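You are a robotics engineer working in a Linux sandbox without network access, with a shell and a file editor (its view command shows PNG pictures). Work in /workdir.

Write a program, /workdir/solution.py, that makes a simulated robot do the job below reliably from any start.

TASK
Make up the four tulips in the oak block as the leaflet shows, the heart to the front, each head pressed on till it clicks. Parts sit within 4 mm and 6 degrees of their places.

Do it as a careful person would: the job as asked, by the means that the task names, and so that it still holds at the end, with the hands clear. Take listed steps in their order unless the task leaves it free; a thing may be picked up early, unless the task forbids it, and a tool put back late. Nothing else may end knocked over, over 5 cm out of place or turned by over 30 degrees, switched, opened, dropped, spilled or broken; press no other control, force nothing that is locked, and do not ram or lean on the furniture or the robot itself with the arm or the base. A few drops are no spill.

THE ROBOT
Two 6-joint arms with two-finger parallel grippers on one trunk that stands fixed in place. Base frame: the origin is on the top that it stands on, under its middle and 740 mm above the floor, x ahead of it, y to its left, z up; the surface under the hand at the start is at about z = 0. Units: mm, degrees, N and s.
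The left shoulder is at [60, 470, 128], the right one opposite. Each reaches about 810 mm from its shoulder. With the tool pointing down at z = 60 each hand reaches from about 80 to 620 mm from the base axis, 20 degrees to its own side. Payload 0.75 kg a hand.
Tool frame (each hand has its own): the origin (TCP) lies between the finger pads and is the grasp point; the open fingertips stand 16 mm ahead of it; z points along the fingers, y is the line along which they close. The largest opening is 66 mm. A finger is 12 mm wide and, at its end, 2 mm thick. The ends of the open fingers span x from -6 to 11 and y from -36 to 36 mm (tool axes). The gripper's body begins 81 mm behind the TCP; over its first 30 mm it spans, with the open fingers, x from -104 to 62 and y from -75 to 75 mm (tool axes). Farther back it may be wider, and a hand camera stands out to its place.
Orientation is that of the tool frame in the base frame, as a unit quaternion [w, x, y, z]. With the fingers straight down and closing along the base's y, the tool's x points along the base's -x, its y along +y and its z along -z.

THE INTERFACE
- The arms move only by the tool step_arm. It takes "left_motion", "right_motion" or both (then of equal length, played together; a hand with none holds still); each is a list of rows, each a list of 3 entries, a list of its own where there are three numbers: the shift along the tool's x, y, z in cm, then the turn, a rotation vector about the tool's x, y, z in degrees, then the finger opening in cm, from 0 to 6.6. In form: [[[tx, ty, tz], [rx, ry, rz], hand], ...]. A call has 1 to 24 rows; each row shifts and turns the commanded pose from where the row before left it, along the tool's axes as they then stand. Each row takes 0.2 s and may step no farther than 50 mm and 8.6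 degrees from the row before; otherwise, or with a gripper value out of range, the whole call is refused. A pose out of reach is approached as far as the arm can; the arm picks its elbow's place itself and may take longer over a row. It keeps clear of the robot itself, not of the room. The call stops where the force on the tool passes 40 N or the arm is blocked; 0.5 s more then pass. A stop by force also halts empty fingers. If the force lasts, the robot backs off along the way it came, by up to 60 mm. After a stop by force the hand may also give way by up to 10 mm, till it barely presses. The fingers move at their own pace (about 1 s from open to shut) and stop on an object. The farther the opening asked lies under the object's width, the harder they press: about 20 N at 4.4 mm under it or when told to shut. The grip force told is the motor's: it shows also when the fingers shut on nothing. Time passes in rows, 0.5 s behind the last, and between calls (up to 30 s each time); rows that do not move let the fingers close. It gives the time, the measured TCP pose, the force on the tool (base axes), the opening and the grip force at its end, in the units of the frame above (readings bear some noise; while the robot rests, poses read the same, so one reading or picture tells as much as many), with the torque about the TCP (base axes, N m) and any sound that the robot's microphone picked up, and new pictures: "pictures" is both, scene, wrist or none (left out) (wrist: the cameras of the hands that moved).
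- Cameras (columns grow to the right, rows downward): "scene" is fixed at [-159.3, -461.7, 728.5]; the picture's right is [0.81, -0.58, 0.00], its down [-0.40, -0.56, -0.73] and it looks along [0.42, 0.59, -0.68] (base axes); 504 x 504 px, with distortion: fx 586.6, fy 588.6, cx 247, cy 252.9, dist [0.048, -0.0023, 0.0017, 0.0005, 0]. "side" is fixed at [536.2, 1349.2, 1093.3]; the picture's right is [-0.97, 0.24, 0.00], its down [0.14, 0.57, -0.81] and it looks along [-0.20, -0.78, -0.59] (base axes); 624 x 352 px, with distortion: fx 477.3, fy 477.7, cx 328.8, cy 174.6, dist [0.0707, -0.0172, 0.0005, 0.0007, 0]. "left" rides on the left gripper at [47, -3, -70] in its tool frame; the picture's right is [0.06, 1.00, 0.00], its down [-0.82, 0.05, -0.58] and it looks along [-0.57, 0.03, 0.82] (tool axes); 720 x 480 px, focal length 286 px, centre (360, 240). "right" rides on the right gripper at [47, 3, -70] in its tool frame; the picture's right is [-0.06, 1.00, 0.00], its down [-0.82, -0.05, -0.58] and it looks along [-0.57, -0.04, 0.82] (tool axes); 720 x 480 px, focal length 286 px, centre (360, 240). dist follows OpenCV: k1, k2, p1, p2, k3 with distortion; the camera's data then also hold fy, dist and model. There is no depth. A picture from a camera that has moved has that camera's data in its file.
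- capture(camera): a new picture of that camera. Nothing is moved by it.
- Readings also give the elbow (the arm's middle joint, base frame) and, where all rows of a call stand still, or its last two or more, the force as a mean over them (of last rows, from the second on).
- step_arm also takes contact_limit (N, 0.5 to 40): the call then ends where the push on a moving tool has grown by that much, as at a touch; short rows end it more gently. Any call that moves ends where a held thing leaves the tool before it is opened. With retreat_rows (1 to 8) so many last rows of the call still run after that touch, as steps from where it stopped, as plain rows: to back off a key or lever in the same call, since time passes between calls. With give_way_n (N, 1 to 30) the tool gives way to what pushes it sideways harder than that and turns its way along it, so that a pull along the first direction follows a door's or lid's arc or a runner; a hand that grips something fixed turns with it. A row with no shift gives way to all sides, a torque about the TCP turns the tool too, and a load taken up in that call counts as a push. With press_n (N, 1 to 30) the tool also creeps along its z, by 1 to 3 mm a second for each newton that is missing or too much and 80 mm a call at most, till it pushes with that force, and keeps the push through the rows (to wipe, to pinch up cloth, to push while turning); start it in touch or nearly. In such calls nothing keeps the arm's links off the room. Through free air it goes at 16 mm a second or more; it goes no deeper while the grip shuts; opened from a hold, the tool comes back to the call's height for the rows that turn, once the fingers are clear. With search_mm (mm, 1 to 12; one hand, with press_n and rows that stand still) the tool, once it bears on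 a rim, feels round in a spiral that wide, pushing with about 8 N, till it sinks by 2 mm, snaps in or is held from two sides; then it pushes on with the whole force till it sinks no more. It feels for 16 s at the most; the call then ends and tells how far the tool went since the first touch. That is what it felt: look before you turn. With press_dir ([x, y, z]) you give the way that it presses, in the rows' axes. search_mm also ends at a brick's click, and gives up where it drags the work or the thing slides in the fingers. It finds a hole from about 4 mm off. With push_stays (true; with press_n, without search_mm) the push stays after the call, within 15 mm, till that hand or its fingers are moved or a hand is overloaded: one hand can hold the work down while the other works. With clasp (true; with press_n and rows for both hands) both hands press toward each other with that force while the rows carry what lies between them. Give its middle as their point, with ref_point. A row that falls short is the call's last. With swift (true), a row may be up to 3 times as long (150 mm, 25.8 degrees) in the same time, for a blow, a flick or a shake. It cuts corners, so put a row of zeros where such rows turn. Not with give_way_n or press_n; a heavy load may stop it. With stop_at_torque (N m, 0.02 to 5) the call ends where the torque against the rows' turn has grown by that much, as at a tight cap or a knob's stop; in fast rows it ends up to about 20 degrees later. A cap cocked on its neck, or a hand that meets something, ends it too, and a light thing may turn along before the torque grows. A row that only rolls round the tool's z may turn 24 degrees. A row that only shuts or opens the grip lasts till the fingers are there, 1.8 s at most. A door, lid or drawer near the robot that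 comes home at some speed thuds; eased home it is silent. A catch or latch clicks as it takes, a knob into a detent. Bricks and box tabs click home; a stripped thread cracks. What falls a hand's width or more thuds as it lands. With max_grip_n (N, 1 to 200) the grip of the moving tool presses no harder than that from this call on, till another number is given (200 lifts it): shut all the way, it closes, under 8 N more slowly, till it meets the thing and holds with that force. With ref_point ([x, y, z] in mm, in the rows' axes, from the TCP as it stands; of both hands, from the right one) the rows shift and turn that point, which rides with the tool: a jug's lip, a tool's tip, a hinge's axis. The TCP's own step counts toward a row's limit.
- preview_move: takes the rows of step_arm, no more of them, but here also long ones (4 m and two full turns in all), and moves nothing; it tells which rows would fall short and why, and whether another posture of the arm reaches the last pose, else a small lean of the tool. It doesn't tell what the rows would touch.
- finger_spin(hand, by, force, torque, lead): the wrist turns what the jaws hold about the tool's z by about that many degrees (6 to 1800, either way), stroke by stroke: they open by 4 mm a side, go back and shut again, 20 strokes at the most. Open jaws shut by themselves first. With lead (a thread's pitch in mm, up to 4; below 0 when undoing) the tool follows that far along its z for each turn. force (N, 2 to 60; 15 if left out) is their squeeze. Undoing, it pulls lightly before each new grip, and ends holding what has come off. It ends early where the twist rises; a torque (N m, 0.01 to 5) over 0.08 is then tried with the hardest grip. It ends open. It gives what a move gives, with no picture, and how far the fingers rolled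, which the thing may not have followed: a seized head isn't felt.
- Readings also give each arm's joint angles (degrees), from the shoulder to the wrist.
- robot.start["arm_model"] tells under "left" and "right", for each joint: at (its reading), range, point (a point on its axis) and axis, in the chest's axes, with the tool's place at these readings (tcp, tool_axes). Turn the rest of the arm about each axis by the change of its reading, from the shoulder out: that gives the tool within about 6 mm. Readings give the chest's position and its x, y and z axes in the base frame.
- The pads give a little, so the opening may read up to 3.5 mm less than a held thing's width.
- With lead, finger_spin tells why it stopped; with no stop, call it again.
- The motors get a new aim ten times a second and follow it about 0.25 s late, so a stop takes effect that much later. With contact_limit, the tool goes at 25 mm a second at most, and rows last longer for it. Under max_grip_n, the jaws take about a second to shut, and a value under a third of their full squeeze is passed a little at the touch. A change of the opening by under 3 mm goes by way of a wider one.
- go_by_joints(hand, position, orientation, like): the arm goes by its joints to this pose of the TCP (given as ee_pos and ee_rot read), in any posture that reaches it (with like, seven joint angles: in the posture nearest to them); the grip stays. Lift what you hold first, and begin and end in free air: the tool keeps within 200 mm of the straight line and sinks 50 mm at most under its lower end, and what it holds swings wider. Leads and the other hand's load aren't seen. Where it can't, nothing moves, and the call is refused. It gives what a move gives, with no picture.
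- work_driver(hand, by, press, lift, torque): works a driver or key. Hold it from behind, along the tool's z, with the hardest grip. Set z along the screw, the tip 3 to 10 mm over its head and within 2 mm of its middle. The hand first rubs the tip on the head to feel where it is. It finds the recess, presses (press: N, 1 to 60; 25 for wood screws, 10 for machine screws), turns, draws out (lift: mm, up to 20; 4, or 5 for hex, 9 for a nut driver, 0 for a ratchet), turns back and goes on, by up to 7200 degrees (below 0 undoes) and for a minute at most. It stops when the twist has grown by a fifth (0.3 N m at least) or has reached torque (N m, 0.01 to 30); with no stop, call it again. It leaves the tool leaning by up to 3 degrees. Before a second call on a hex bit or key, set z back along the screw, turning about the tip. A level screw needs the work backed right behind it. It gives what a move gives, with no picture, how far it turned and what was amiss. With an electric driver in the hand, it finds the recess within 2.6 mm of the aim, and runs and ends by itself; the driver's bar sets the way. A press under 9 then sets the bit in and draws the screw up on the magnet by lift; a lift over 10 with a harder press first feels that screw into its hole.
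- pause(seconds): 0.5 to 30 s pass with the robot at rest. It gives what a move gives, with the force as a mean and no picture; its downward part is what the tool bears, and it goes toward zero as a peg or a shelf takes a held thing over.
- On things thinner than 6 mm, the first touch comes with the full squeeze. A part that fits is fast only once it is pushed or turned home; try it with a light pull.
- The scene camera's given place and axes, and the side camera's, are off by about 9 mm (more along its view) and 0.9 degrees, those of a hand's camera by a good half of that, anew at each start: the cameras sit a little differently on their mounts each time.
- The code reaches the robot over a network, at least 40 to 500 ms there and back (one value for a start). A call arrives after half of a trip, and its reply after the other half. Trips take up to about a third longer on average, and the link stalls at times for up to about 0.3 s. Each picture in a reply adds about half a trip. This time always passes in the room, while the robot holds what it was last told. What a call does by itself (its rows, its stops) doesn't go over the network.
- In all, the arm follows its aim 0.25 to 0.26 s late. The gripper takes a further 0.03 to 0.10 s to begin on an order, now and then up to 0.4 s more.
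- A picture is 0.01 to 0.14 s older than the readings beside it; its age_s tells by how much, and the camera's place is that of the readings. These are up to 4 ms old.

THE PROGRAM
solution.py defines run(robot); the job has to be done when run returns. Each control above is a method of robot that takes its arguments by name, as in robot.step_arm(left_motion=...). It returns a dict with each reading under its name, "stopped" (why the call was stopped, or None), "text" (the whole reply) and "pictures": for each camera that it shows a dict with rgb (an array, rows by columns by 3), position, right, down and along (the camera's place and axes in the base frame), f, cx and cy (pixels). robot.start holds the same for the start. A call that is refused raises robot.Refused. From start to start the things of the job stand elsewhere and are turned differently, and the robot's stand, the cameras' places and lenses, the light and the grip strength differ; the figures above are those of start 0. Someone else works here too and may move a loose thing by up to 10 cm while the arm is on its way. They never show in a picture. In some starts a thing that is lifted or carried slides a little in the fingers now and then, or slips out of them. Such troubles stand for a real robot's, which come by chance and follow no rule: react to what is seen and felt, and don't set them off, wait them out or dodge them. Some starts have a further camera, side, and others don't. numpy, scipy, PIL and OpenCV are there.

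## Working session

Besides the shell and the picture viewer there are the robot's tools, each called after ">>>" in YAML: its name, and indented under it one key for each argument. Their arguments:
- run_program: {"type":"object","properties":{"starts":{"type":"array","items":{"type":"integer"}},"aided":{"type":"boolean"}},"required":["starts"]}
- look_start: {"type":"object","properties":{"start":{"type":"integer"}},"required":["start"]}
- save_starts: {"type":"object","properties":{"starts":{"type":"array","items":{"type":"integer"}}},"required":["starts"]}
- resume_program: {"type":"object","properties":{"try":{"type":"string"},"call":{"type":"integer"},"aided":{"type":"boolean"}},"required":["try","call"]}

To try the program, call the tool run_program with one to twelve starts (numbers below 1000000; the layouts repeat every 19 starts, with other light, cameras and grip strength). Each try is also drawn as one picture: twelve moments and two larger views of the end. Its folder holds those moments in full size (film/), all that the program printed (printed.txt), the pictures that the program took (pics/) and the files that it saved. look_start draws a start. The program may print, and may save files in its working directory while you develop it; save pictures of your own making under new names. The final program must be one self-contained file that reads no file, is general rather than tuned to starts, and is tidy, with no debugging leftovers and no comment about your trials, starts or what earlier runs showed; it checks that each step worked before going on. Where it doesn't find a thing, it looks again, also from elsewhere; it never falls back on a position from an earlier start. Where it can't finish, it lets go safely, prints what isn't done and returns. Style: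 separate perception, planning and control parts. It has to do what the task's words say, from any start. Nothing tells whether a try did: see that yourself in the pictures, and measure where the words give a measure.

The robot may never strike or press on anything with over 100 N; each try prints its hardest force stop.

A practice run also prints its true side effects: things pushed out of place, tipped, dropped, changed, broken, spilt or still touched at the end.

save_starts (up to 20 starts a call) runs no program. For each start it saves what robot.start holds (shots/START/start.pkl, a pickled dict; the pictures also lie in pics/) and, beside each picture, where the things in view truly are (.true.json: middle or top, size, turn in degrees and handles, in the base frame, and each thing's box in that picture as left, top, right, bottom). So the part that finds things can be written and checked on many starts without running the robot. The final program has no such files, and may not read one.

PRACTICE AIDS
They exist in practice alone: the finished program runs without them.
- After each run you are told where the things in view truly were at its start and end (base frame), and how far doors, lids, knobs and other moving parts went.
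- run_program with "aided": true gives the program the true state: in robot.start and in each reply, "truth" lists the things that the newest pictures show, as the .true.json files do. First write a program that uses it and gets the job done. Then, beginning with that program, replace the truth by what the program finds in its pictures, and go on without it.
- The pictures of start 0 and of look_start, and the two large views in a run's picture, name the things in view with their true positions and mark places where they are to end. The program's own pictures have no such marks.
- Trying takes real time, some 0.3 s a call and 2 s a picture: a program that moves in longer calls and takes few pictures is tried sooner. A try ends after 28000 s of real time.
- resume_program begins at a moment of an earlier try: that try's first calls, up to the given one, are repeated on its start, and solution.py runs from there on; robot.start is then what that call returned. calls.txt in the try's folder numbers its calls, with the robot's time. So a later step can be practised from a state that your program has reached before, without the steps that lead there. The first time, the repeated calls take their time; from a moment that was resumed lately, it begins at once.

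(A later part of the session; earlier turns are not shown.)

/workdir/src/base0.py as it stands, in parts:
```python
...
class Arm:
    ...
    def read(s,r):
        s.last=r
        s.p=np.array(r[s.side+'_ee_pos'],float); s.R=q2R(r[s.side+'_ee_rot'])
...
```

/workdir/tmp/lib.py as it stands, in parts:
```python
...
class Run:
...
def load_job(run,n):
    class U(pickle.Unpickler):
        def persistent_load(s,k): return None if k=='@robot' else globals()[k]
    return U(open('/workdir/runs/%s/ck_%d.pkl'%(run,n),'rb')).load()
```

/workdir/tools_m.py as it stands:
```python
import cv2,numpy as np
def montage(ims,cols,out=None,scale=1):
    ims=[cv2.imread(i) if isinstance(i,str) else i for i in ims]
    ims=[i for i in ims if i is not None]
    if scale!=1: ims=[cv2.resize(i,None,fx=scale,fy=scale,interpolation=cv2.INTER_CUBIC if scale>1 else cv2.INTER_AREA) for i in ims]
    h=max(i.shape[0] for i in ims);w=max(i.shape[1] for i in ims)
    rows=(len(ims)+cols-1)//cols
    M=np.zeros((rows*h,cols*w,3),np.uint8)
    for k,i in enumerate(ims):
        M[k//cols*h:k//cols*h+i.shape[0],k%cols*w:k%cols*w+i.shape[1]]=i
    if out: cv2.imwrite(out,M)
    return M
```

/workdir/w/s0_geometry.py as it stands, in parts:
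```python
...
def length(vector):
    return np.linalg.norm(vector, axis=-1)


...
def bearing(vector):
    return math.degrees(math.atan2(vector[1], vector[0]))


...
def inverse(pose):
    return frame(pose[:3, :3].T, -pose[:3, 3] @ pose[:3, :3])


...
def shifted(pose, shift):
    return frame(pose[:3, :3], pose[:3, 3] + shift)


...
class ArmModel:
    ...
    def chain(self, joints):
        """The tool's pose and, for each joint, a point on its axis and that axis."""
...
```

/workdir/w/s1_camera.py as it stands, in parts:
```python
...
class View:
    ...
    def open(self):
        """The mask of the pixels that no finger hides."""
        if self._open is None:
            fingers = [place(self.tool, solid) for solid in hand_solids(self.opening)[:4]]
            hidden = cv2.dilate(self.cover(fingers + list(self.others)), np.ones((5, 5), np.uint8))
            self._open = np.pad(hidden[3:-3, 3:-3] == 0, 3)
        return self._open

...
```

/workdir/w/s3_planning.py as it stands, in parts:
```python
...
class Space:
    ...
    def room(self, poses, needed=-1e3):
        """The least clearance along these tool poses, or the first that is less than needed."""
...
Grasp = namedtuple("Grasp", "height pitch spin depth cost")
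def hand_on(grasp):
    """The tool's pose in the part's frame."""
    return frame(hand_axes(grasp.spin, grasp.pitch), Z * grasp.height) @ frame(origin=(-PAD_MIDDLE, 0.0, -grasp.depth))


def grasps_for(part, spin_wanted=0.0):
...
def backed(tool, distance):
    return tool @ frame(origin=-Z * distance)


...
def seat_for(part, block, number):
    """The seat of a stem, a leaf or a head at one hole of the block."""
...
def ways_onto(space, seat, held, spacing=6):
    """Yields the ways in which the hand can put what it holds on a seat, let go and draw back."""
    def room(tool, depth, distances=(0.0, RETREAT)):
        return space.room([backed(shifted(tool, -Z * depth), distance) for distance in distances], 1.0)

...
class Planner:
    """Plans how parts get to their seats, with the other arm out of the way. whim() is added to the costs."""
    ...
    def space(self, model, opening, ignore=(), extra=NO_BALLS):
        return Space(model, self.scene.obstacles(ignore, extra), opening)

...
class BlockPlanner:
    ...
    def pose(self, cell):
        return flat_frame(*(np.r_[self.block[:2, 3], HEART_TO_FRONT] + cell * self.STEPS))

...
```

```bash
cd /workdir && cat w/s0_geometry.py
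```

```text
"""Make up four tulips in the oak block with a two-armed robot.

The file has five parts: geometry, perception, planning, control and the job itself.
Lengths are in mm, angles in degrees; a pose is a 4 x 4 matrix in the robot's base frame.
"""
import copy
import functools
import heapq
import itertools
import math
from collections import namedtuple

import cv2
import numpy as np
from scipy.ndimage import map_coordinates
from scipy.spatial import ConvexHull
from scipy.spatial.transform import Rotation

cv2.setNumThreads(1)

# =============================================================================================
# Geometry: the parts, the leaflet's design and the robot
# =============================================================================================

# The block's frame: x to the right and y to the back as seen from the heart, z up from the table.
BLOCK_HALF = np.array([110.0, 40.0])
BLOCK_TOP, HOLE_DEPTH = 44.0, 32.0
HOLES = np.array([[x, 0.0, BLOCK_TOP] for x in (-81, -27, 27, 81)])
HEART = np.array([0.0, -25.0, BLOCK_TOP])
HEART_TO_FRONT = -90.0

# The leaflet's design, hole by hole from the left.
STEM_LENGTHS = (161.0, 211.0, 186.0, 136.0)
LEAF_DIRECTIONS = (125.0, 240.0, 300.0, 55.0)
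HEAD_COLOURS = ("pink", "white", "yellow", "red")
# The holes in the order in which they get their stems, leaves and heads.
STEM_ORDER, LEAF_ORDER, HEAD_ORDER = (0, 1, 2, 3), (0, 1, 3, 2), (0, 1, 3, 2)

X, Y, Z = np.eye(3)


class Trouble(Exception):
    """A step did not work out."""


class NoPath(Trouble):
    """An arm has no free path to where it should go, and has not moved."""


def unit(vector):
    vector = np.asarray(vector, float)
    return vector / (np.linalg.norm(vector, axis=-1, keepdims=True) + 1e-12)


def length(vector):
    return np.linalg.norm(vector, axis=-1)


def wrap(angle):
    return (angle + 180.0) % 360.0 - 180.0


def heading(angle):
    return np.array([math.cos(math.radians(angle)), math.sin(math.radians(angle)), 0.0])


def bearing(vector):
    return math.degrees(math.atan2(vector[1], vector[0]))


def angle_between(a, b):
    return math.degrees(math.acos(np.clip(unit(a) @ unit(b), -1.0, 1.0)))


def turn(vector):
    """The rotation matrix of a rotation vector."""
    return cv2.Rodrigues(np.radians(np.asarray(vector, float)))[0]


def turn_vector(matrix):
    return np.degrees(cv2.Rodrigues(np.ascontiguousarray(matrix[:3, :3]))[0].ravel())


def turn_onto(a, b):
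    """The smallest rotation that takes direction a to direction b."""
    return turn(unit(np.cross(a, b)) * angle_between(a, b))


def frame(axes=None, origin=(0.0, 0.0, 0.0)):
    pose = np.eye(4)
    if axes is not None:
        pose[:3, :3] = axes
    pose[:3, 3] = origin
    return pose


def flat_frame(x, y, yaw, z=0.0):
    return frame(turn(Z * yaw), (x, y, z))


def screw(six):
    return frame(turn(six[:3]), six[3:6])


def inverse(pose):
    return frame(pose[:3, :3].T, -pose[:3, 3] @ pose[:3, :3])


def place(pose, points):
    return np.asarray(points, float) @ pose[:3, :3].T + pose[:3, 3]


def shifted(pose, shift):
    return frame(pose[:3, :3], pose[:3, 3] + shift)


def between(a, b, share):
    """The pose that lies the given share of the way from a to b."""
    axes = a[:3, :3] @ turn(turn_vector(a[:3, :3].T @ b[:3, :3]) * share)
    return frame(axes, a[:3, 3] + (b[:3, 3] - a[:3, 3]) * share)


def along(a, b, spacing):
    return np.linspace(a, b, int(length(np.subtract(b, a)) / spacing) + 2)


def hand_axes(azimuth, pitch, roll=0.0):
    """Tool axes with the fingers raised by pitch from straight down, toward the azimuth."""
    return turn(Z * azimuth) @ turn(Y * (180.0 - pitch)) @ turn(Z * roll)


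def solve(misfit, start, spread, robust=True, rounds=4):
    """Least squares with a prior of the given spread around zero; returns values and misfit."""
    values, spread = np.array(start, float), np.asarray(spread, float)
    for _ in range(rounds):
        errors = misfit(values)
        slopes = np.array([(misfit(values + step) - errors) / 1e-3 for step in np.diag(spread * 1e-3)]).T
        step = np.zeros(len(values))
        for _ in range(4 if robust else 1):
            weights = 1.0 / (1.0 + (errors + slopes @ step) ** 2 / 4.0) if robust else np.ones(len(errors))
            weighted = slopes.T * weights
            step = -np.linalg.solve(weighted @ slopes + np.eye(len(values)), weighted @ errors + values / spread)
        values += step * spread
    return values, misfit(values)


def box_corners(xs, ys, zs):
    return np.array(list(itertools.product(xs, ys, zs)), float)


def lathe(*profile):
    """A round solid about the z axis, from pairs of height and radius."""
    return np.array([heading(angle) * radius + Z * height for height, radius in profile for angle in range(0, 360, 15)])


def balls(points, radius):
    points = np.atleast_2d(points)
    return np.c_[points, np.broadcast_to(radius, len(points))]


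def place_balls(pose, some):
    return np.c_[place(pose, some[:, :3]), some[:, 3]]


def rectangle(half_x, half_y, height=0.0):
    return np.array([(x * half_x, y * half_y, height) for x, y in ((1, 1), (-1, 1), (-1, -1), (1, -1))], float)


def rim_of(corners, spacing):
    """Points along the sides of a polygon, and the direction of the side at each."""
    sides = [(along(a, b, spacing)[1:-1], unit(b - a)) for a, b in zip(corners, np.roll(corners, -1, 0))]
    return (np.vstack([points for points, _ in sides]),
            np.vstack([np.tile(direction, (len(points), 1)) for points, direction in sides]))


NO_BALLS = np.zeros((0, 4))

# The peg board and the stems' rest, with x along the rows of pegs and along the stems.
BOARD_HALF, BOARD_TOP, PEG_TOP = (125.0, 62.0), 10.0, 26.0
PEGS = box_corners((-99, -33, 33, 99), (-33, 33), [BOARD_TOP])
REST_HALF, REST_PLATE, REST_RAILS, REST_STEMS, REST_TOP = (45.0, 75.0), 6.0, 40.0, 21.0, 23.0
# The leaflet leans back from its foot, toward +x.
LEAFLET_HALF, LEAFLET_HEIGHT, LEAFLET_DEPTH, LEAFLET_LEAN = 210.0, 297.0, 193.0, 27.0

# A leaf stands on the origin and leans toward +x. Its blade: height, then x and y of rim, rib and rim.
COLLAR_RADIUS, COLLAR_HEIGHT = 6.8, 18.0
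BLADE = np.array([[10, 6.0, -3.4, 7.4, -0.2, 6.3, 3.8], [19, 6.6, -5.0, 9.0, -0.2, 6.3, 5.1],
                  [28, 7.2, -7.7, 10.7, -0.2, 6.9, 7.6], [39, 8.2, -10.1, 13.2, -0.2, 8.8, 9.2],
                  [50, 11.9, -11.6, 16.6, -0.3, 11.0, 10.0], [60, 17.7, -11.8, 20.6, -0.4, 12.9, 9.5],
                  [69, 22.3, -10.5, 24.4, -0.5, 16.9, 8.2], [76, 26.0, -7.0, 27.4, -0.5, 23.1, 5.3],
                  [82, 29.8, -0.6, 29.9, -0.5, 29.8, -0.4]])
BLADE_SECTIONS = np.array([[(*row[k:k + 2], row[0]) for k in (1, 3, 5)] for row in BLADE])
LEAF_SOLIDS = [lathe((0, 6.6), (1, COLLAR_RADIUS), (15.6, COLLAR_RADIUS), (COLLAR_HEIGHT, 5.7))] + [
    np.vstack(pair) for pair in zip(BLADE_SECTIONS, BLADE_SECTIONS[1:])]

STEM_RADIUS, PIN_RADIUS, PIN_LENGTH = 3.0, 2.15, 6.0
HEAD_RADIUS, SOCKET_RADIUS, SOCKET_HEIGHT = 17.0, 5.5, 7.0


class Part:
    """A loose part. Its frame has the origin in the middle of its foot and z along its axis.

    solids make up its outline, probes are balls that touch that outline from within, and bulk is
    balls that hold all of it. width is what the fingers span. Its pose is None while it is in a
    hand or nobody knows where it is.
    """

    def __init__(self, name, colour, width, solids, probes, bulk):
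        self.name, self.colour, self.width = name, colour, width
        self.solids, self.probes, self.bulk = solids, probes, bulk
        self.pose = None
        self.last_seen = np.array([300.0, 0.0, 0.0])
        self.fitted = False


class Stem(Part):
    def __init__(self, size):
        self.size, self.shoulder = size, size - PIN_LENGTH
        solid = lathe((0, 2.4), (0.8, STEM_RADIUS), (self.shoulder, STEM_RADIUS))
        super().__init__(f"{size:.0f} mm stem", "green", 2 * STEM_RADIUS, [solid],
                         balls(along(Z * 3, Z * (self.shoulder - 3), 9), STEM_RADIUS),
                         balls(along(Z * 2, Z * (size - 2), 5), 3.5))


class Leaf(Part):
    def __init__(self, number):
        collar = balls([Z * 6.5, Z * 11.5], COLLAR_RADIUS)
        rims = BLADE_SECTIONS[2:, ::2].reshape(-1, 3)
        blade = np.vstack([BLADE_SECTIONS[1:], (BLADE_SECTIONS[1:-1] + BLADE_SECTIONS[2:]) / 2]).reshape(-1, 3)
        super().__init__(f"leaf {number}", "green", 2 * COLLAR_RADIUS, LEAF_SOLIDS,
                         np.vstack([collar] * 3 + [balls(rims, 0.0)]),
                         np.vstack([collar + (0, 0, 0, 0.7), balls(blade, 1.5)]))


class Head(Part):
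    def __init__(self, colour):
        socket = lathe((0, SOCKET_RADIUS), (SOCKET_HEIGHT, SOCKET_RADIUS))
        bulb = lathe((6, 6), (8, 11), (14, 15), (23, HEAD_RADIUS), (34, HEAD_RADIUS), (46, 14.5), (56, 10))
        probes = np.array([(0, 0, 4, 4), (0, 0, 22, 16), (0, 0, 29, HEAD_RADIUS), (0, 0, 43, 13.5)], float)
        super().__init__(f"{colour} head", colour, 2 * HEAD_RADIUS, [socket, bulb], probes, probes + (0, 0, 0, 1.5))


# The hand as convex solids in the tool frame. A finger is given for the +y side, shut.
FINGER_SOLIDS = (
    np.vstack([box_corners((-2.5, 8), (0, 2), [16]), box_corners((-19, 20), (3, 21), [-36])]),
    np.vstack([box_corners((-19, 24), (3, 42), [-36]), box_corners((-30, 30), (6, 42), [-81])]),
)
BODY_SOLIDS = (
    box_corners((-35, 35), (-75, 75), (-81, -111)),
    np.vstack([box_corners([-104], (-24, 24), (-92, -112)), box_corners([-62], (-24, 24), [-81]),
               box_corners([-35], (-24, 24), (-81, -140)), box_corners([-85], (-24, 24), [-135])]),
    box_corners((35, 63), (-18, 18), (-62, -111)),
    box_corners((-36, 36), (-42, 42), (-111, -205)),
)
FINGER_EDGES = np.array([[[8.3, 1.6, 15.8], [14.0, 14.3, -12.7]],
                         [[4.7, 0.0, 15.9], [-0.9, -0.1, 15.8]],
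                         [[-1.6, -0.1, 15.7], [-16.6, 4.1, -25.2]]])
WIDE_OPEN = 66.0
PAD_MIDDLE = 2.7


def hand_solids(opening):
    fingers = [(solid + Y * opening / 2) * (1, side, 1) for side in (1, -1) for solid in FINGER_SOLIDS]
    return fingers + list(BODY_SOLIDS)


class ArmModel:
    """One arm's kinematics, with what calibration has learnt about its joints and its camera.

    "Read" joint angles are those of the motors; "true" ones say where the links really are.
    """

    UPPER, KINK, FORE, HAND = math.hypot(300.0, 59.55), math.atan2(59.55, 300.0), 300.0, 199.7
    # The wrist stays bent one way: the controller loses track of an arm whose wrist is straight.
    LOW = np.array([-168.0, -98.0, 27.0, -164.0, 21.0, -164.0])
    HIGH = np.array([168.0, 64.0, 168.0, 164.0, 118.0, 164.0])
    # Plans keep within those limits; corrections may use this much more.
    SPARE = np.array([2.0, 5.0, 10.0, 8.0, 10.0, 8.0])
    # Joint offsets, sag under gravity, the base's shift, the camera's turn and shift.
    ERROR_SPREAD = np.r_[[1.0] * 3, [2.2] * 3, 0.2, 0.2, 0.5, 0.5, [1.0] * 3, [0.4] * 3, [4.0] * 3]

    def __init__(self, side, start):
        self.side = side
        self.mirror = -1.0 if side == "left" else 1.0
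        told = start["arm_model"][side]
        self.shoulder = np.array(told["point"][1]) + np.round(start["chest position"])
        self.start_joints = np.delete(told["at"], 2)
        picture = start["pictures"][side]
        u, _, v = np.linalg.svd(np.column_stack([picture[axis] for axis in ("right", "down", "along")]))
        self.told_mount = inverse(self.chain(self.start_joints)[0]) @ frame(u @ v, picture["position"])
        self.errors = np.zeros(len(self.ERROR_SPREAD))

    def chain(self, joints):
        """The tool's pose and, for each joint, a point on its axis and that axis."""
        spin = self.mirror * Z
        waist = turn(spin * joints[0])
        elbow = self.shoulder + waist @ turn(Y * joints[1]) @ (59.55, 0.0, 300.0)
        forearm = waist @ turn(Y * (joints[1] + joints[2]))
        wrist = elbow + forearm[:, 2] * self.FORE
        rolled = forearm @ turn(spin * joints[3])
        tool = rolled @ turn(Y * joints[4]) @ turn(spin * joints[5])
        points = np.array([self.shoulder, self.shoulder, elbow, wrist, wrist, wrist])
        axes = np.array([spin, waist[:, 1], waist[:, 1], forearm @ spin, rolled[:, 1], tool @ spin])
        return frame(tool, wrist + tool[:, 2] * self.HAND), points, axes

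    def rates(self, joints, point=(0.0, 0.0, 0.0)):
        """How far a point of the tool frame moves for one degree of each joint (3 x 6)."""
        tool, points, axes = self.chain(joints)
        return np.radians(np.cross(axes, place(tool, point) - points)).T

    def loads(self, joints):
        """The torques of gravity on the joints, in N m."""
        tool, points, axes = self.chain(joints)
        hand = np.cross(axes[1:5], place(tool, (-15.0, 0.0, -130.0)) - points[1:5])[:, 2] * 0.008
        forearm = np.cross(axes[1:3], (points[2] + points[3]) / 2 - points[1:3])[:, 2] * 0.009
        return np.r_[0.0, hand[:2] + forearm, hand[2:], 0.0]

    def joint_errors(self, joints):
        return self.errors[:6] - self.loads(joints) * np.r_[0.0, self.errors[6:10], 0.0]

    @property
    def mount(self):
        """The camera's true pose in the tool frame."""
        return self.told_mount @ screw(self.errors[13:19])

    def true_joints(self, read):
        return read + self.joint_errors(read)

    def read_joints(self, true):
        return true - self.joint_errors(true - self.errors[:6])

    def tool(self, true):
        return shifted(self.chain(true)[0], self.errors[10:13])

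    def reach(self, tool, spare=0.0):
        """The true joint angles that put the tool at this pose, or None."""
        wrist = tool[:3, 3] - tool[:3, 2] * self.HAND - self.shoulder - self.errors[10:13]
        cosine = (wrist @ wrist - self.UPPER ** 2 - self.FORE ** 2) / (2 * self.UPPER * self.FORE)
        if abs(cosine) > 1.0:
            return None
        bend = math.acos(cosine)
        waist = math.atan2(wrist[1], wrist[0])
        upper = (math.atan2(math.hypot(wrist[0], wrist[1]), wrist[2])
                 - math.atan2(self.FORE * math.sin(bend), self.UPPER + self.FORE * cosine))
        rest = (turn(Z * math.degrees(waist)) @ turn(Y * math.degrees(upper + bend))).T @ tool[:3, :3]
        joints = np.degrees([self.mirror * waist, upper - self.KINK, bend + self.KINK,
                             self.mirror * math.atan2(rest[1, 2], rest[0, 2]),
                             math.acos(np.clip(rest[2, 2], -1.0, 1.0)),
                             self.mirror * math.atan2(rest[2, 1], -rest[2, 0])])
        return joints if (joints > self.LOW - spare).all() and (joints < self.HIGH + spare).all() else None

    def joints_in(self, reply):
        """The read joint angles of a reply, sharpened by its finer reading of the tool's place."""
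        joints = np.delete(reply[self.side + "_joint angles"], 2)
        rates = self.rates(joints)
        gap = reply[self.side + "_ee_pos"] - self.chain(joints)[0][:3, 3]
        return joints + rates.T @ np.linalg.solve(rates @ rates.T + np.eye(3) * 20.0, gap)
```

```bash
cd /workdir && python3 - <<'EOF'
exec(open('/workdir/tmp/lib.py').read())
R=Run('019_start5'); m=R.models['right']
for n in R.notes:
    if 655<=n[0]<=670 and n[1]=='follow': print(n[0],n[2],'goal',n[3],'got-goal',n[4]-n[3],'step',n[5],'sag',n[6])
    if 655<=n[0]<=670 and n[1]=='settle': print(n[0],'settle',n[2])
for k in (661,662,663,664): print(R.log[k]['time_s'],R.log[k]['right_joint angles'], [l for l in R.log[k]['text'].splitlines() if not l.startswith(('left','right','chest','time'))][:3])
EOF
```

```text
655 right goal [ 50.44  44.12  29.91  35.54  82.19 -49.78] got-goal [ 0.15  1.08 -4.41 -0.94  1.91  1.28] step [-0.09  0.26 -0.09  0.06 -0.1  -0.18] sag [ 0.02 -0.28 -0.73  0.01  0.26  0.29]
657 left goal [ 87.05  12.16  98.32 -60.85  76.25 106.42] got-goal [ 0.21 -0.75  0.71 -0.65 -0.14  1.18] step [ 0.06  0.04 -0.14  0.03  0.1  -0.06] sag [-0.55 -0.42 -0.46  0.47 -0.34 -0.74]
658 right goal [ 50.44  42.41  35.84  36.04  78.67 -52.16] got-goal [ 0.08  0.09 -1.47 -0.62  0.39  0.06] step [-0.01 -0.26  1.33  0.24 -0.74 -0.52] sag [ 0.09  0.22 -1.23 -0.46  0.76  0.79]
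659 settle [-0.29 -1.71  9.11]
660 right goal [ 49.64  50.73  20.48  37.59  87.27 -46.56] got-goal [-0.02  2.07 -6.98 -0.09  2.43  2.16] step [ -0.89   8.21 -13.81   2.18   8.19   5.54] sag [ 0.09  0.29 -1.93 -0.9   1.04  0.83]
660 settle [ 1.01  1.25 16.46]
661 right goal [ 49.62  54.2   13.5   37.56  90.3  -44.54] got-goal [-0.01 -1.21 -0.61 -0.05 -0.5   0.14] step [ 0.    1.39  0.    0.05  0.61 -0.14] sag [ 0.08  0.79 -2.43 -0.94  1.54  1.33]
661 settle [ 1.43  1.56 18.08]
662 right goal [ 49.61  54.51  12.89  37.6   90.52 -44.37] got-goal [-0.04  0.94  0.73  0.19 -0.71 -0.93] step [0.   1.52 0.   0.09 0.72 0.03] sag [ 0.08  0.29 -2.43 -0.97  1.28  1.4 ]
662 settle [  2.35   3.22 -12.73]
663 right goal [ 49.57  55.45  11.04  37.7   91.38 -43.85] got-goal [ 0.01 -2.92  2.47  0.09 -1.27 -0.65] step [ 0.    0.   -2.58 -0.08  1.57  1.45] sag [ 0.08  0.76 -2.43 -0.87  0.93  0.94]
664 settle [ 1.97  4.15 17.7 ]
665 right goal [ 49.58  54.28  13.2   37.62  91.48 -44.84] got-goal [ 0.   -1.81  0.37 -0.12  0.19  0.34] step [ 0.    1.37  0.   -0.17  1.09 -0.34] sag [ 0.08  0.76 -1.93 -0.83  0.43  0.61]
665 settle [-0.55 -0.75 17.82]
666 right goal [ 49.58  54.09  13.57  37.65  91.36 -44.92] got-goal [ 0.01 -2.51  6.1  -0.05 -2.7  -2.08] step [ 0.    1.62  0.    0.15 -0.3  -0.42] sag [ 0.08  0.26 -1.93 -0.89  0.52  0.78]
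666 settle [ 1.26  1.61 -5.04]
667 right goal [ 49.59  51.58  18.66  37.59  89.5  -46.51] got-goal [ 0.   -1.12  3.62  0.11 -0.7  -0.59] step [ 0.    0.   -1.01 -0.01  0.84  0.49] sag [ 0.08 -0.24 -1.93 -0.91  0.02  0.28]
667 settle [-2.54 -2.62 -8.73]
668 right goal [ 49.59  50.46  20.92  37.61  88.44 -47.18] got-goal [-0.01  0.55 -0.22  0.08  0.74  0.78] step [ 0.    0.   -1.37 -0.09 -0.36 -0.08] sag [ 0.08 -0.24 -1.43 -0.85 -0.33 -0.01]
669 settle [-4.73 -5.4  -6.98]
1863.7 [49.6, 53.0, 0.0, 12.9, 37.5, 89.8, -44.4] []
1865.4 [49.6, 55.4, 0.0, 13.6, 37.8, 89.8, -45.3] []
1867.2 [49.6, 52.5, 0.0, 13.5, 37.8, 90.1, -44.5] []
1868.0 [49.6, 52.9, 0.0, 13.2, 37.8, 90.4, -44.5] []
```

```bash
cd /workdir && cat > tmp/t40.py <<'EOF'
exec(open('/workdir/tmp/lib.py').read())
job=load_job('019_start0',692); T=job.table; sc=T.scene
for p in T.leaves+T.heads: print(p.name,p.fitted,None if p.pose is None else (p.pose[:3,3],p.pose[:3,2],bearing(p.pose[:3,0])))
print({k:(v[0][:3,3],v[1]) for k,v in sc.boxes.items()})
leaf=[l for l in T.leaves if not l.fitted][0]
pl=Planner(job.rig.models,sc,T.block)
m=job.rig.models[1]
sp=pl.space(m,leaf.width+14)
res=[]
for g in grasps_for(leaf):
    tool=leaf.pose@hand_on(g)
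    if tool[2,2]<-0.45:
        poses=[backed(tool,d) for d in (0,8,16,26,38,50)]+[shifted(tool,Z*z) for z in (22,45)]
        r=sp.room(poses,-8)
        if r>-8: res.append((r,g))
res.sort(key=lambda a:-a[0])
for p in (20,30,38,45,51,58):
    print(p,[(round(r,1),g.height,g.spin,g.depth) for r,g in res if g.pitch==p][:5])
seat=seat_for(leaf,T.block,2)
at=pl.space(m,leaf.width+10,[leaf.name])
for p in (20,30,38,45,51,58):
    held=inverse(hand_on(Grasp(9,p,0,12,0)))
    print(p,[(round(w.cost,1),round(bearing(w.tool[:3,2])),round(w.depth)) for w in sorted(ways_onto(at,seat._replace(heading=None),held,12),key=lambda w:w.cost)[:4]])
EOF
python3 tmp/t40.py; awk '$1>=277 && $1<=290' runs/019_start0/notes.txt | grep -v -E "parts" | cut -c1-150; awk '$1>=412 && $1<=525' runs/019_start0/notes.txt | grep -v -E "settle|parts" | cut -c1-130 | head -70
```

```text
leaf 1 True (array([389.44, 185.63,  45.32]), array([0.09, 0.04, 1.  ]), 36.55741358280003)
leaf 2 True (array([391.76, 131.12,  45.18]), array([-0.1 ,  0.03,  0.99]), 153.52983921638884)
leaf 3 False (array([ 356.75, -201.99,   13.16]), array([0.05, 0.02, 1.  ]), 21.422517332231234)
leaf 4 True (array([393.12,  22.69,  45.98]), array([ 0.09, -0.03,  1.  ]), -32.21536388259104)
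pink head False (array([ 233.1 , -252.79,   13.13]), array([0.04, 0.04, 1.  ]), -0.057146263468382204)
white head False (array([ 359.14, -207.71,   18.58]), array([-0.51,  0.86, -0.09]), 33.548223178151304)
yellow head False (array([ 210.34, -191.06,   13.01]), array([-0.01, -0.01,  1.  ]), -0.002350558893377209)
red head False (array([ 305.4 , -243.03,   12.55]), array([ 0.01, -0.01,  1.  ]), 0.001581156909318228)
{'table': (array([300.,   0., -50.]), array([1000., 1000.,   50.])), 'base 1': (array([ 40., 470.,   0.]), array([105., 100.,  70.])), 'base -1': (array([  40., -470.,    0.]), array([105., 100.,  70.])), 'leaflet': (array([583.34, 170.82, 100.54]), array([ 73. , 215. , 153.5])), 'block': (array([392.1 , 103.89,   0.  ]), array([110.,  40.,  44.])), 'rest': (array([280.19, 317.69,   0.44]), array([45., 75.,  6.])), 'rail 1': (array([317.59, 303.51,   0.44]), array([ 4., 75., 23.])), 'rail -1': (array([242.79, 331.88,   0.44]), array([ 4., 75., 23.])), 'board': (array([ 314.08, -184.  ,    3.  ]), array([125.,  62.,  10.])), 'beyond the board': (array([ 300., -644.,    0.]), array([500., 300.,  45.])), "leaflet's foot": (array([580.05, 170.82,   0.  ]), array([ 71.5, 215. , 100. ]))}
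20 [(np.float64(-5.3), 11, -70, 12), (np.float64(-5.5), 9, -70, 12), (np.float64(-5.5), 7, -70, 12), (np.float64(-5.8), 7, -80, 9), (np.float64(-5.9), 7, -70, 9)]
30 [(np.float64(-4.5), 11, -80, 12), (np.float64(-4.6), 9, -80, 12), (np.float64(-5.0), 7, -80, 12), (np.float64(-5.0), 11, -80, 9), (np.float64(-5.1), 9, -80, 9)]
38 [(np.float64(-4.4), 11, -80, 12), (np.float64(-4.8), 9, -80, 12), (np.float64(-4.9), 9, -80, 9), (np.float64(-5.0), 7, -80, 12), (np.float64(-5.0), 11, -80, 9)]
45 [(np.float64(-4.7), 11, -80, 12), (np.float64(-4.8), 9, -80, 12), (np.float64(-4.9), 11, 100, 12), (np.float64(-5.0), 11, -80, 9), (np.float64(-5.0), 7, -80, 9)]
51 [(np.float64(-4.7), 11, 90, 12), (np.float64(-4.8), 11, -80, 12), (np.float64(-4.8), 11, 100, 12), (np.float64(-4.9), 11, -80, 9), (np.float64(-5.0), 9, -80, 9)]
58 [(np.float64(-4.4), 11, 90, 12), (np.float64(-4.9), 11, 100, 12), (np.float64(-5.1), 11, -80, 12), (np.float64(-5.2), 9, 100, 12), (np.float64(-5.4), 9, -80, 12)]
20 []
30 []
38 [(np.float64(6.0), 36, 85), (np.float64(6.0), 48, 68), (np.float64(6.0), 60, 68), (np.float64(6.0), 72, 68)]
45 [(np.float64(6.0), 24, 85), (np.float64(6.0), 36, 85), (np.float64(6.0), 48, 68), (np.float64(6.0), 60, 68)]
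51 [(np.float64(0.0), 12, 152), (np.float64(6.0), 24, 102), (np.float64(6.0), 36, 85), (np.float64(6.0), 48, 68)]
58 [(np.float64(0.0), 12, 152), (np.float64(0.0), 24, 152), (np.float64(6.0), 36, 85), (np.float64(6.0), 84, 85)]
277 t904 stem excess -2.20
277 t904 CHECKPOINT stem 4
277 t904 grasp [[-11.80, left, leaf 1, [11.00, 45, -40, 12, 2.21]]]
281 t920 again 0.91 1.66 T[ 331.1 -140.6   11.5] z[0.05 0.02 1.  ] x[ 0.93  0.36 -0.05]
282 t923 settle [-1.89  1.67 10.75]
283 t925 settle [-1.18 -0.01  2.3 ]
284 t927 settle [-0.13 -0.2  -1.11]
285 t929 settle [ 0.02  0.99 -0.26]
286 t931 settle [ 0.27  0.52 -1.45]
288 t935 gripped 12.20 [-0.43  0.29  1.33]
290 t940 way 0.01 -4.00 127.00 [ 56.53  -2.52 111.03 -46.43  50.77  76.31]
412 t1321 leaf 0 0.13 0.86 36.44 0.85 -88.43 T[389.4 185.6  45.3] z[0.09 0.04 1.  ] x[ 0.8   0.59 -0.09]
412 t1321 truth leaf [402.00, 193.00, 84.00] dir 37.00 tilt 6
412 t1321 CHECKPOINT leaf 1
412 t1321 grasp [[-5.71, right, leaf 2, [9.00, 51, -10, 12, 2.43]]]
417 t1342 again 0.90 1.62 T[ 392.7 -114.7   12.7] z[0.03 0.02 1.  ] x[ 0.93  0.36 -0.04]
422 t1352 gripped 12.50 [-0.28 -0.3  -0.04]
424 t1357 way 7.23 80.00 44.50 [ 55.48  40.33  40.28  23.66  53.5  -30.63]
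427 t1372 watch -20.00 70.00 [ 76.14 -19.61 127.23 -77.88  52.95  97.39]
429 t1376 held 0.90 [-0.26 -0.14  2.02] [-4.37 -2.71 -4.56]
429 t1376 off [-0.52  1.34  6.37] 2.49 T[391.2 131.6 223.6] z[-0.  0.  1.] x[1. 0. 0.]
434 t1386 held 0.91 [-0.02 -0.19 -0.27] [-0.31  0.04 -0.47]
434 t1386 off [0.62 1.31 3.91] 2.56 T[391.  131.6 223.5] z[-0.    0.01  1.  ] x[1. 0. 0.]
439 t1395 held 0.88 [0.01 0.12 0.27] [-0.29  0.04  0.12]
439 t1395 off [-0.63  1.04  6.84] 2.57 T[390.9 131.9 223.5] z[0. 0. 1.] x[ 1. -0. -0.]
444 t1405 held 0.89 [-0.09 -0.12  0.05] [-0.21 -0.07 -0.26]
444 t1405 off [-0.33  2.04  5.17] 2.99 T[391.2 131.8 223.6] z[0. 0. 1.] x[ 1.  0. -0.]
449 t1414 held 0.92 [-0.05 -0.09  0.08] [-0.33 -0.06 -0.26]
449 t1414 off [0.08 1.62 0.31] 2.69 T[391.4 131.8 223.5] z[0. 0. 1.] x[ 1. -0. -0.]
454 t1424 unseen None
455 t1425 unseen None
456 t1426 unseen None
457 t1428 unseen None
458 t1433 watch -44.00 54.00 [ 46.02 -20.94 123.58  -4.12  23.43   4.97]
460 t1437 held 0.77 [ 0.5   0.59 -1.57] [3.56 0.67 0.98]
460 t1437 off [-1.21 -1.03 26.57] 3.53 T[391.1 131.1 223.6] z[ 0. -0.  1.] x[ 1.  0. -0.]
465 t1446 held 0.78 [-0.17 -0.09  0.43] [-0.9  -0.33 -0.39]
465 t1446 off [ 0.76 -0.25  3.79] 0.90 T[391.2 131.2 223.7] z[-0.  0.  1.] x[1. 0. 0.]
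469 t1454 held 0.77 [-0.14 -0.09  0.41] [-1.18  0.05 -0.24]
469 t1454 off [-0.1   0.    2.62] 1.14 T[390.9 131.6 223.9] z[-0. -0.  1.] x[1. 0. 0.]
470 t1456 lower 0 [-0.1  -0.45 -0.08] [-4.7 -7.3 -1.9]
471 t1459 lower 3 [ 0.58  0.61 -6.79] [-2.1 -3.  -1.1]
472 t1461 lower 6 [ 0.55  0.72 -7.78] [-5.6 -6.3 -3.3]
473 t1463 lower 9 [ 0.77  0.89 -5.76] [4.8 6.7 4.6]
474 t1466 rubbed 9 [ 1.72  0.1  -8.1 ] [-1.7 -1.3 -0.5]
475 t1468 lower 13 [ 0.05  0.4  -6.28] [-13.2 -17.2  -6.7]
476 t1472 rubbed 13 [ 0.01  0.71 -5.93] [-13.5 -17.6  -7. ]
479 t1477 held 0.79 [-0.04 -0.15  0.09] [-1.14  0.03 -0.5 ]
479 t1477 off [1.62 1.12 0.83] 0.47 T[390.9 131.4 223.5] z[-0.  0.  1.] x[1. 0. 0.]
484 t1487 held 0.78 [ 0.08 -0.23 -0.3 ] [-1.49  0.11 -0.69]
484 t1487 off [-0.42 -0.5   2.56] 1.54 T[391.  131.1 223.8] z[-0. -0.  1.] x[ 1. -0.  0.]
489 t1496 unseen None
490 t1498 unseen None
491 t1499 unseen None
492 t1504 watch -60.00 70.00 [ 27.99 -21.23 129.41  81.28  30.26 -91.99]
494 t1508 unseen None
495 t1509 unseen None
496 t1512 SETBACK thread_leaf [1] the leaf 2 would not go on
496 t1512 way 7.23 71.23 44.50 [ 58.1   39.39  40.62  12.39  52.69 -15.8 ]
499 t1527 watch -28.00 70.00 [ 69.12 -25.78 132.08 -78.17  39.16  91.5 ]
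501 t1530 held 0.93 [-0.2   0.15  0.86] [ 1.08 -0.54  0.41]
501 t1530 off [-0.39  0.53  5.84] 0.70 T[391.8 131.2 223.4] z[ 0.01 -0.    1.  ] x[ 1.    0.   -0.01]
506 t1540 held 0.93 [ 0.05 -0.05 -0.18] [-0.1   0.01 -0.17]
506 t1540 off [ 0.51 -0.14  3.83] 0.86 T[391.7 131.2 223.6] z[ 0.01 -0.    1.  ] x[ 1.   -0.   -0.01]
507 t1542 lower 0 [-0.14  0.03  1.75] [ 1.8  1.6 -0.7]
508 t1544 lower 3 [0.03 0.37 1.73] [-6.2 -9.4 -6.1]
509 t1548 rubbed 3 [-0.56  0.26  3.04] [-0.7 -0.6 -1.9]
512 t1552 held 0.91 [0.1  0.21 0.21] [ 0.58 -0.05  0.45]
512 t1552 off [-0.98 -1.07 21.68] 0.96 T[391.6 131.4 223.3] z[ 0.01 -0.    1.  ] x[ 1.    0.   -0.01]
516 t1560 held 0.92 [-0.16 -0.17  0.03] [-0.64 -0.02 -0.42]
516 t1560 off [-0.06  0.11  4.21] 0.32 T[391.7 131.4 223.5] z[ 0.01 -0.    1.  ] x[ 1.    0.   -0.01]
517 t1562 lower 0 [ 0.34  0.4  -1.17] [6.2 9.7 2.1]
518 t1564 lower 3 [ 0.01 -0.42 -2.7 ] [-3.2 -5.7 -4.4]
519 t1566 lower 6 [-0.15  0.6  -6.15] [ 9.5 14.6  5.7]
520 t1569 lower 9 [ 0.34 -0.05 -8.09] [ 0.7  0.7 -0.6]
521 t1571 lower 13 [ -0.15  -0.03 -12.4 ] [-6.4 -8.9 -7. ]
522 t1574 down [  1.22  -0.22 -49.69] [ 1.2  1.1 -2.8]
```

```bash
cd /workdir && ls runs/*/pics 2>/dev/null | head -5; du -sh runs shots; python3 - <<'EOF'
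exec(open('/workdir/tmp/lib.py').read())
rows=[]
for d in ('019_start0','019_start2','019_start5','019_start12'):
    R=Run(d)
    for n in R.notes:
        if n[1]=='follow':
            m=R.models[n[2]]; e=m.chain(n[4])[0][:3,3]-m.chain(n[3])[0][:3,3]
            rows.append((n[3][2],length(e),n[8],n[4][2]-n[3][2],n[3][4],n[7]))
A=np.array(rows)
for lo,hi in ((0,25),(25,32),(32,38),(38,44),(44,50),(50,58),(58,70),(70,100),(100,170)):
    k=(A[:,0]>=lo)&(A[:,0]<hi); s=k&(A[:,2]==1); l=k&(A[:,2]>1)
    f=lambda s:'n %3d med %.1f p90 %.1f elbow %.2f±%.2f'%(s.sum(),np.median(A[s,1]),np.percentile(A[s,1],90),A[s,3].mean(),A[s,3].std()) if s.any() else '-'
    print(lo,hi,'nudges',f(s),'| paths',f(l))
for lo,hi in ((0,22),(22,28),(28,35),(35,50),(50,80),(80,130)):
    k=(A[:,4]>=lo)&(A[:,4]<hi)&(A[:,0]>45); s=k&(A[:,2]==1); l=k&(A[:,2]>1)
    print('wrist',lo,hi,'nudges',f(s),'| paths',f(l))
EOF
```

```text
179M	runs
93M	shots
0 25 nudges n   8 med 14.8 p90 17.7 elbow 0.69±3.58 | paths n   1 med 13.1 p90 13.1 elbow -0.37±0.00
25 32 nudges n  15 med 2.3 p90 5.4 elbow 0.14±0.58 | paths n  27 med 5.7 p90 11.8 elbow -0.71±1.28
32 38 nudges n  19 med 2.1 p90 5.0 elbow 0.02±0.42 | paths n  29 med 5.2 p90 11.5 elbow -0.50±1.11
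38 44 nudges n  53 med 1.5 p90 3.9 elbow -0.05±0.39 | paths n  35 med 5.0 p90 8.8 elbow -0.23±0.71
44 50 nudges n  45 med 1.3 p90 2.6 elbow 0.15±0.25 | paths n  29 med 4.9 p90 8.4 elbow -0.25±0.67
50 58 nudges n  39 med 1.3 p90 2.8 elbow 0.07±0.25 | paths n  72 med 4.9 p90 7.7 elbow -0.15±0.91
58 70 nudges n  36 med 0.9 p90 2.1 elbow -0.07±0.17 | paths n  85 med 3.1 p90 6.3 elbow -0.25±0.54
70 100 nudges n 215 med 0.8 p90 2.6 elbow -0.05±0.13 | paths n 380 med 3.0 p90 5.8 elbow 0.01±0.40
100 170 nudges n 158 med 0.8 p90 2.2 elbow -0.04±0.15 | paths n 487 med 2.6 p90 5.2 elbow 0.13±0.37
wrist 0 22 nudges - | paths n   1 med 1.5 p90 1.5 elbow 0.14±0.00
wrist 22 28 nudges - | paths n  12 med 3.9 p90 6.8 elbow 0.17±0.27
wrist 28 35 nudges n   8 med 1.0 p90 1.3 elbow 0.01±0.08 | paths n  56 med 2.7 p90 5.7 elbow 0.10±0.26
wrist 35 50 nudges n  84 med 0.8 p90 2.9 elbow -0.05±0.14 | paths n  71 med 2.9 p90 6.4 elbow 0.03±0.28
wrist 50 80 nudges n 346 med 0.9 p90 2.5 elbow -0.01±0.18 | paths n 424 med 2.7 p90 5.8 elbow 0.05±0.33
wrist 80 130 nudges n  51 med 0.9 p90 2.0 elbow -0.05±0.20 | paths n 482 med 3.0 p90 6.1 elbow 0.00±0.61
```

```bash
cd /workdir && cat w/s1_camera.py
```

```text
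# =============================================================================================
# Perception: pictures, outlines and calibration
# =============================================================================================

# Points of a thing, the pixels where they were seen, and the direction in which each is telling.
Marks = namedtuple("Marks", "view points pixels normals")
Fit = namedtuple("Fit", "pose marks support")


class View:
    """One picture of a hand's camera, with the joint angles that it was taken at."""

    def __init__(self, model, reply, others=()):
        picture = reply["pictures"][model.side]
        self.model = model
        self.joints = model.joints_in(reply)
        self.opening = reply[model.side + "_gripper_width"]
        self.focal = picture["f"]
        self.centre = np.array([picture["cx"], picture["cy"]]) - 0.5
        self.rgb = np.asarray(picture["rgb"])
        self.others = others
        self._colour = None
        self.update()

    def update(self):
        """Takes the camera's pose from the arm's present calibration."""
        self.tool = self.model.tool(self.model.true_joints(self.joints))
        self.camera = self.tool @ self.model.mount
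        self._open = None

    def align(self, point, pixel):
        """Turns the camera's pose so that the point shows at this pixel."""
        self.camera = frame(turn_onto(self.rays(pixel), point - self.eye) @ self.camera[:3, :3], self.eye)

    @property
    def eye(self):
        return self.camera[:3, 3]

    @property
    def colour(self):
        if self._colour is None:
            self._colour = cv2.GaussianBlur(self.rgb.astype(np.float32), (0, 0), 0.7)
        return self._colour

    def project(self, points):
        local = (np.asarray(points, float) - self.eye) @ self.camera[:3, :3]
        return local[..., :2] / np.maximum(local[..., 2:], 1.0) * self.focal + self.centre

    def rays(self, pixels):
        flat = (np.asarray(pixels, float) - self.centre) / self.focal
        return unit(np.concatenate([flat, np.ones_like(flat[..., :1])], -1)) @ self.camera[:3, :3].T

    def on_level(self, pixels, height):
        rays = self.rays(pixels)
        return self.eye + rays * (height - self.eye[2]) / np.minimum(rays[..., 2:], -1e-3)

    def scale(self, point):
        """Pixels to the millimetre at a point."""
        return self.focal / max((point - self.eye) @ self.camera[:3, 2], 1.0)

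    def sample(self, image, pixels):
        """The image's values at the pixels, interpolated."""
        where = [pixels[..., 1], pixels[..., 0]]
        if image.ndim == 2:
            return map_coordinates(image, where, order=1, mode="nearest")
        return np.stack([map_coordinates(image[..., k], where, order=1, mode="nearest") for k in range(3)], -1)

    def cover(self, solids):
        """The mask of the pixels that these convex solids hide."""
        mask = np.zeros(self.rgb.shape[:2], np.uint8)
        for solid in solids:
            if ((solid - self.eye) @ self.camera[:3, 2]).max() > 5.0:
                pixels = np.clip(self.project(solid), -5000, 5000).astype(np.int32)
                cv2.fillConvexPoly(mask, cv2.convexHull(pixels), 1)
        return mask

    @property
    def open(self):
        """The mask of the pixels that no finger hides."""
        if self._open is None:
            fingers = [place(self.tool, solid) for solid in hand_solids(self.opening)[:4]]
            hidden = cv2.dilate(self.cover(fingers + list(self.others)), np.ones((5, 5), np.uint8))
            self._open = np.pad(hidden[3:-3, 3:-3] == 0, 3)
        return self._open

    def pick(self, image, pixels):
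        """The image's values at the nearest pixels; the rim's values stand for what lies beyond."""
        columns = np.clip(np.rint(pixels[..., 0]), 0, image.shape[1] - 1).astype(int)
        rows = np.clip(np.rint(pixels[..., 1]), 0, image.shape[0] - 1).astype(int)
        return image[rows, columns]

    def shows(self, points):
        return self.pick(self.open, self.project(points))


def greenness(colour):
    """About 0.1 to 0.5 on the green parts, and below zero on wood, petals and paper."""
    red, green, blue = np.moveaxis(colour, -1, 0)
    return (green - np.maximum(0.9 * red, 1.15 * blue)) / (green + 20.0) - np.clip((red - 170.0) / 600.0, 0, 1)


def find_edges(view, pose, points, outward, reach, gate=None):
    """Looks for the outline near points of a thing, along the given directions in the picture.

    gate(inside, outside) weighs a step by the colours on its two sides.
    """
    pixels = view.project(place(pose, points))
    offsets = np.arange(-reach - 2.5, reach + 2.6, 0.5)
    line = pixels[:, None] + offsets[None, :, None] * outward[:, None]
    across = (outward[:, ::-1] * (1, -1))[:, None]
    colours = sum(view.sample(view.colour, line + across * k) for k in (-1, 0, 1)) / 3
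    steps = length(colours[:, 5:-3] - colours[:, 3:-5])
    scores = steps / (colours[:, 4:-4].mean(-1) + 40.0)
    if gate is not None:
        scores = scores * gate(colours[:, :-8], colours[:, 8:])
    peaks = (steps[:, 1:-1] >= steps[:, :-2]) & (steps[:, 1:-1] >= steps[:, 2:])
    scores = scores[:, 1:-1] * peaks
    best = (scores / (1.0 + (offsets[5:-5] / (reach + 1.0)) ** 2)).argmax(1)
    rows = np.arange(len(points))
    before, top, after = (steps[rows, best + k] for k in range(3))
    found = offsets[best + 5] + 0.25 * np.clip((before - after) / (before - 2 * top + after - 1e-6), -2, 2)
    good = scores[rows, best] > 0.025
    return Marks(view, points[good], (pixels + found[:, None] * outward)[good], outward[good])


def line_normals(view, pose, points, directions):
    """Unit normals, in the picture, of lines through points of a thing."""
    tangents = unit(view.project(place(pose, points + directions)) - view.project(place(pose, points)))
    return tangents[:, ::-1] * (1, -1)


def point_marks(view, points, pixels):
    count = len(points)
    return Marks(view, np.repeat(points, 2, 0), np.repeat(pixels, 2, 0), np.tile(np.eye(2), (count, 1)))


def mark_errors(marks, pose):
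    return ((marks.view.project(place(pose, marks.points)) - marks.pixels) * marks.normals).sum(1)


def fit_pose(pose, observe, spread, reaches, pivot=None):
    """Moves a thing's pose until its outline lies on the edges in the pictures.

    observe(pose, reach) returns the marks and how many were looked for. spread tells how far the
    pose may be off, as turns and shifts in the axes of the pivot.
    """
    pivot = pose if pivot is None else pivot
    rest, change = inverse(pivot) @ pose, np.zeros(6)
    for reach in reaches:
        marks, sought = observe(pivot @ screw(change) @ rest, reach)
        if not sum(len(m.points) for m in marks):
            return Fit(pose, [], 0.0)

        def misfit(values):
            moved = pivot @ screw(values) @ rest
            return np.concatenate([mark_errors(m, moved) for m in marks]) / max(0.5, reach / 5)

        change, _ = solve(misfit, change, spread, rounds=2)
    pose = pivot @ screw(change) @ rest
    kept = [(m, np.abs(mark_errors(m, pose)) < 1.2) for m in marks]
    marks = [Marks(m.view, m.points[k], m.pixels[k], m.normals[k]) for m, k in kept]
    return Fit(pose, marks, sum(len(m.points) for m in marks) / max(sought, 1))


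def finger_marks(opening):
    """Points on the fingers' outline, and its direction at each, in the tool frame."""
    points, directions = [], []
    for (a, b), count in zip(FINGER_EDGES, (12, 4, 16)):
        for side in (1, -1):
            points.append((np.linspace(a, b, count) + Y * opening / 2) * (1, side, 1))
            directions.append(np.tile(unit(b - a) * (1, side, 1), (count, 1)))
    return np.vstack(points), np.vstack(directions)


def find_fingers(views):
    """Fits the fingers' outline in the pictures of one camera; that ties it to its own hand."""
    shifts = box_corners(np.arange(-12, 12.1, 0.8), np.arange(-12, 12.1, 0.8), np.arange(-18, 18.1, 1.5))
    scores = np.zeros(len(shifts))
    for view in views:
        points, directions = (part[::3] for part in finger_marks(view.opening))
        normals = line_normals(view, view.tool, points, directions)
        grey = np.log(cv2.GaussianBlur(view.colour.mean(-1), (0, 0), 1.3) + 20.0)
        slopes = np.dstack([cv2.Sobel(grey, cv2.CV_32F, 1, 0), cv2.Sobel(grey, cv2.CV_32F, 0, 1)])
        pixels = view.project(place(view.tool, points) + (shifts @ view.camera[:3, :3].T)[:, None])
        scores += np.sqrt(np.abs((view.pick(slopes, pixels) * normals).sum(-1))).sum(1)

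    def refine(view):
        points, directions = finger_marks(view.opening)

        def observe(pose, reach):
            return [find_edges(view, pose, points, line_normals(view, pose, points, directions), reach)], len(points)

        guess = shifted(view.tool, view.camera[:3, :3] @ shifts[scores.argmax()])
        return fit_pose(guess, observe, [0.4] * 3 + [1.5] * 3, (4, 2), view.camera)

    return sorted(map(refine, views), key=lambda fit: -fit.support)[:(len(views) + 1) // 2]


def blobs(mask, least):
    """The middles and the OpenCV statistics of a mask's blobs."""
    _, _, stats, middles = cv2.connectedComponentsWithStats(mask.astype(np.uint8))
    keep = np.flatnonzero(stats[1:, cv2.CC_STAT_AREA] >= least) + 1
    return middles[keep], stats[keep]


def hole_pixels(view):
    """Small dark spots on wood."""
    red = view.colour[..., 0]
    around = cv2.morphologyEx(view.colour, cv2.MORPH_CLOSE, np.ones((25, 25), np.uint8))
    wood = (around[..., 0] > around[..., 2] * 1.08) & (around[..., 0] >= around[..., 1] - 3)
    middles, stats = blobs((red < around[..., 0] * 0.7) & wood & view.open, 3)
    return middles[stats[:, 2:4].max(1) < 28]


def heart_pixels(view):
    red, green, blue = np.moveaxis(view.colour + 8.0, -1, 0)
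    return blobs(((red - green - 1.5 * (green - blue)) / red > 0.22) & view.open, 12)[0]


def block_spots(view):
    """Finds the heart and three or four holes; returns the block's rough pose and these marks."""
    holes, best = hole_pixels(view), None
    on_top = view.on_level(holes, BLOCK_TOP)[:, :2]
    for heart in heart_pixels(view):
        middle = view.on_level(heart, BLOCK_TOP)[:2]
        near = np.flatnonzero(length(on_top - middle) < 115)
        for (a, b), first in itertools.product(itertools.permutations(near, 2), range(3)):
            if abs(length(on_top[a] - on_top[b]) - 54) > 16:
                continue
            model = np.c_[np.array([HEART, HOLES[first], HOLES[first + 1]])[:, :2], np.ones(3)]
            mapping = np.linalg.solve(model, [middle, on_top[a], on_top[b]])
            stretch = np.abs(np.log(np.linalg.svd(mapping[:2], compute_uv=False) + 1e-9)).max()
            if stretch > 0.33 or np.linalg.det(mapping[:2]) < 0:
                continue
            gaps = length((np.c_[HOLES[:, :2], np.ones(4)] @ mapping)[:, None] - on_top[near])
            matched = gaps.min(1) < 7
            score = matched.sum() - stretch - gaps.min(1)[matched].sum() / 15
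            if matched.sum() >= 3 and (best is None or score > best[0]):
                marks = point_marks(view, np.vstack([HEART, HOLES[matched]]),
                                    np.vstack([heart, holes[near[gaps.argmin(1)[matched]]]]))
                best = score, flat_frame(*mapping[2], bearing(mapping[0])), marks
    return best and best[1:]


def block_edges(view, pose, reach):
    """Marks on the rim of the block's top."""
    points, directions = rim_of(rectangle(*BLOCK_HALF, BLOCK_TOP), 5.0)
    seen = view.shows(place(pose, points))
    points, directions = points[seen], directions[seen]
    return find_edges(view, pose, points, line_normals(view, pose, points, directions), reach), len(points)


def find_block(view):
    """The block's pose as this one picture has it, found without a guess; None if it isn't seen."""
    found = block_spots(view)
    if found is None:
        return None
    pose, spots = found
    spread = [4.0] * 3 + [12.0] * 3
    pose = fit_pose(pose, lambda _, reach: ([spots], 1), spread, (20, 5), view.camera).pose

    def observe(pose, reach):
        edges, sought = block_edges(view, pose, reach)
        return [spots, edges], sought + len(spots.points)

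    fit = fit_pose(pose, observe, spread, (9, 5, 2), view.camera)
    upright = angle_between(fit.pose[:3, 2], Z) < 12 and abs(fit.pose[2, 3]) < 45
    return fit if upright and fit.support > 0.65 and len(fit.marks[0].points) >= 6 else None


def refit_block(views, guess):
    """Fits the rim of a block that stands on the table near this pose."""

    def observe(pose, reach):
        found = [block_edges(view, pose, reach) for view in views]
        return [marks for marks, _ in found], sum(count for _, count in found)

    return fit_pose(levelled(guess), observe, [0.01, 0.01, 2.0, 4.0, 4.0, 0.5], (14, 7, 4))


def levelled(pose):
    return flat_frame(pose[0, 3], pose[1, 3], bearing(pose[:3, 0]))


def calibrate(models, finger_fits, block_fits, block):
    """Fits the arms' errors and the block's pose to all marks; returns that pose and the misfits."""
    sights = []
    for fit, on_block in [(fit, False) for fit in finger_fits] + [(fit, True) for fit in block_fits]:
        marks = Marks(fit.marks[0].view, *(np.concatenate(part) for part in list(zip(*fit.marks))[1:]))
        # Play in the joints moves the whole picture a little; that shared part weighs less.
        play = np.diag([0.1] * 3 + [0.5] * 3) * (1.0 if on_block else 0.4)
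        camera, errors = marks.view.camera, mark_errors(marks, fit.pose)
        shared = np.array([mark_errors(marks, camera @ screw(step) @ inverse(camera) @ fit.pose) - errors
                           for step in play]).T
        directions, sizes, _ = np.linalg.svd(shared, full_matrices=False)
        noise = 0.08 * math.sqrt(len(errors))
        sights.append((marks, on_block, (directions / np.hypot(sizes, noise)).T))
    size = len(ArmModel.ERROR_SPREAD)

    def block_at(values):
        return block @ flat_frame(*values[-3:])

    def misfit(values):
        for k, model in enumerate(models):
            model.errors = values[k * size:(k + 1) * size].copy()
        errors = []
        for marks, on_block, weights in sights:
            marks.view.update()
            errors.append(weights @ mark_errors(marks, block_at(values) if on_block else marks.view.tool))
        return np.concatenate(errors)

    spread = np.r_[np.tile(ArmModel.ERROR_SPREAD, len(models)), 100.0, 100.0, 30.0]
    values = np.r_[np.concatenate([model.errors for model in models]), 0.0, 0.0, 0.0]
    values, _ = solve(misfit, values, spread, robust=False, rounds=2)
    values, errors = solve(misfit, values, spread, rounds=1)
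    return block_at(values), length(errors.reshape(-1, 6))
```

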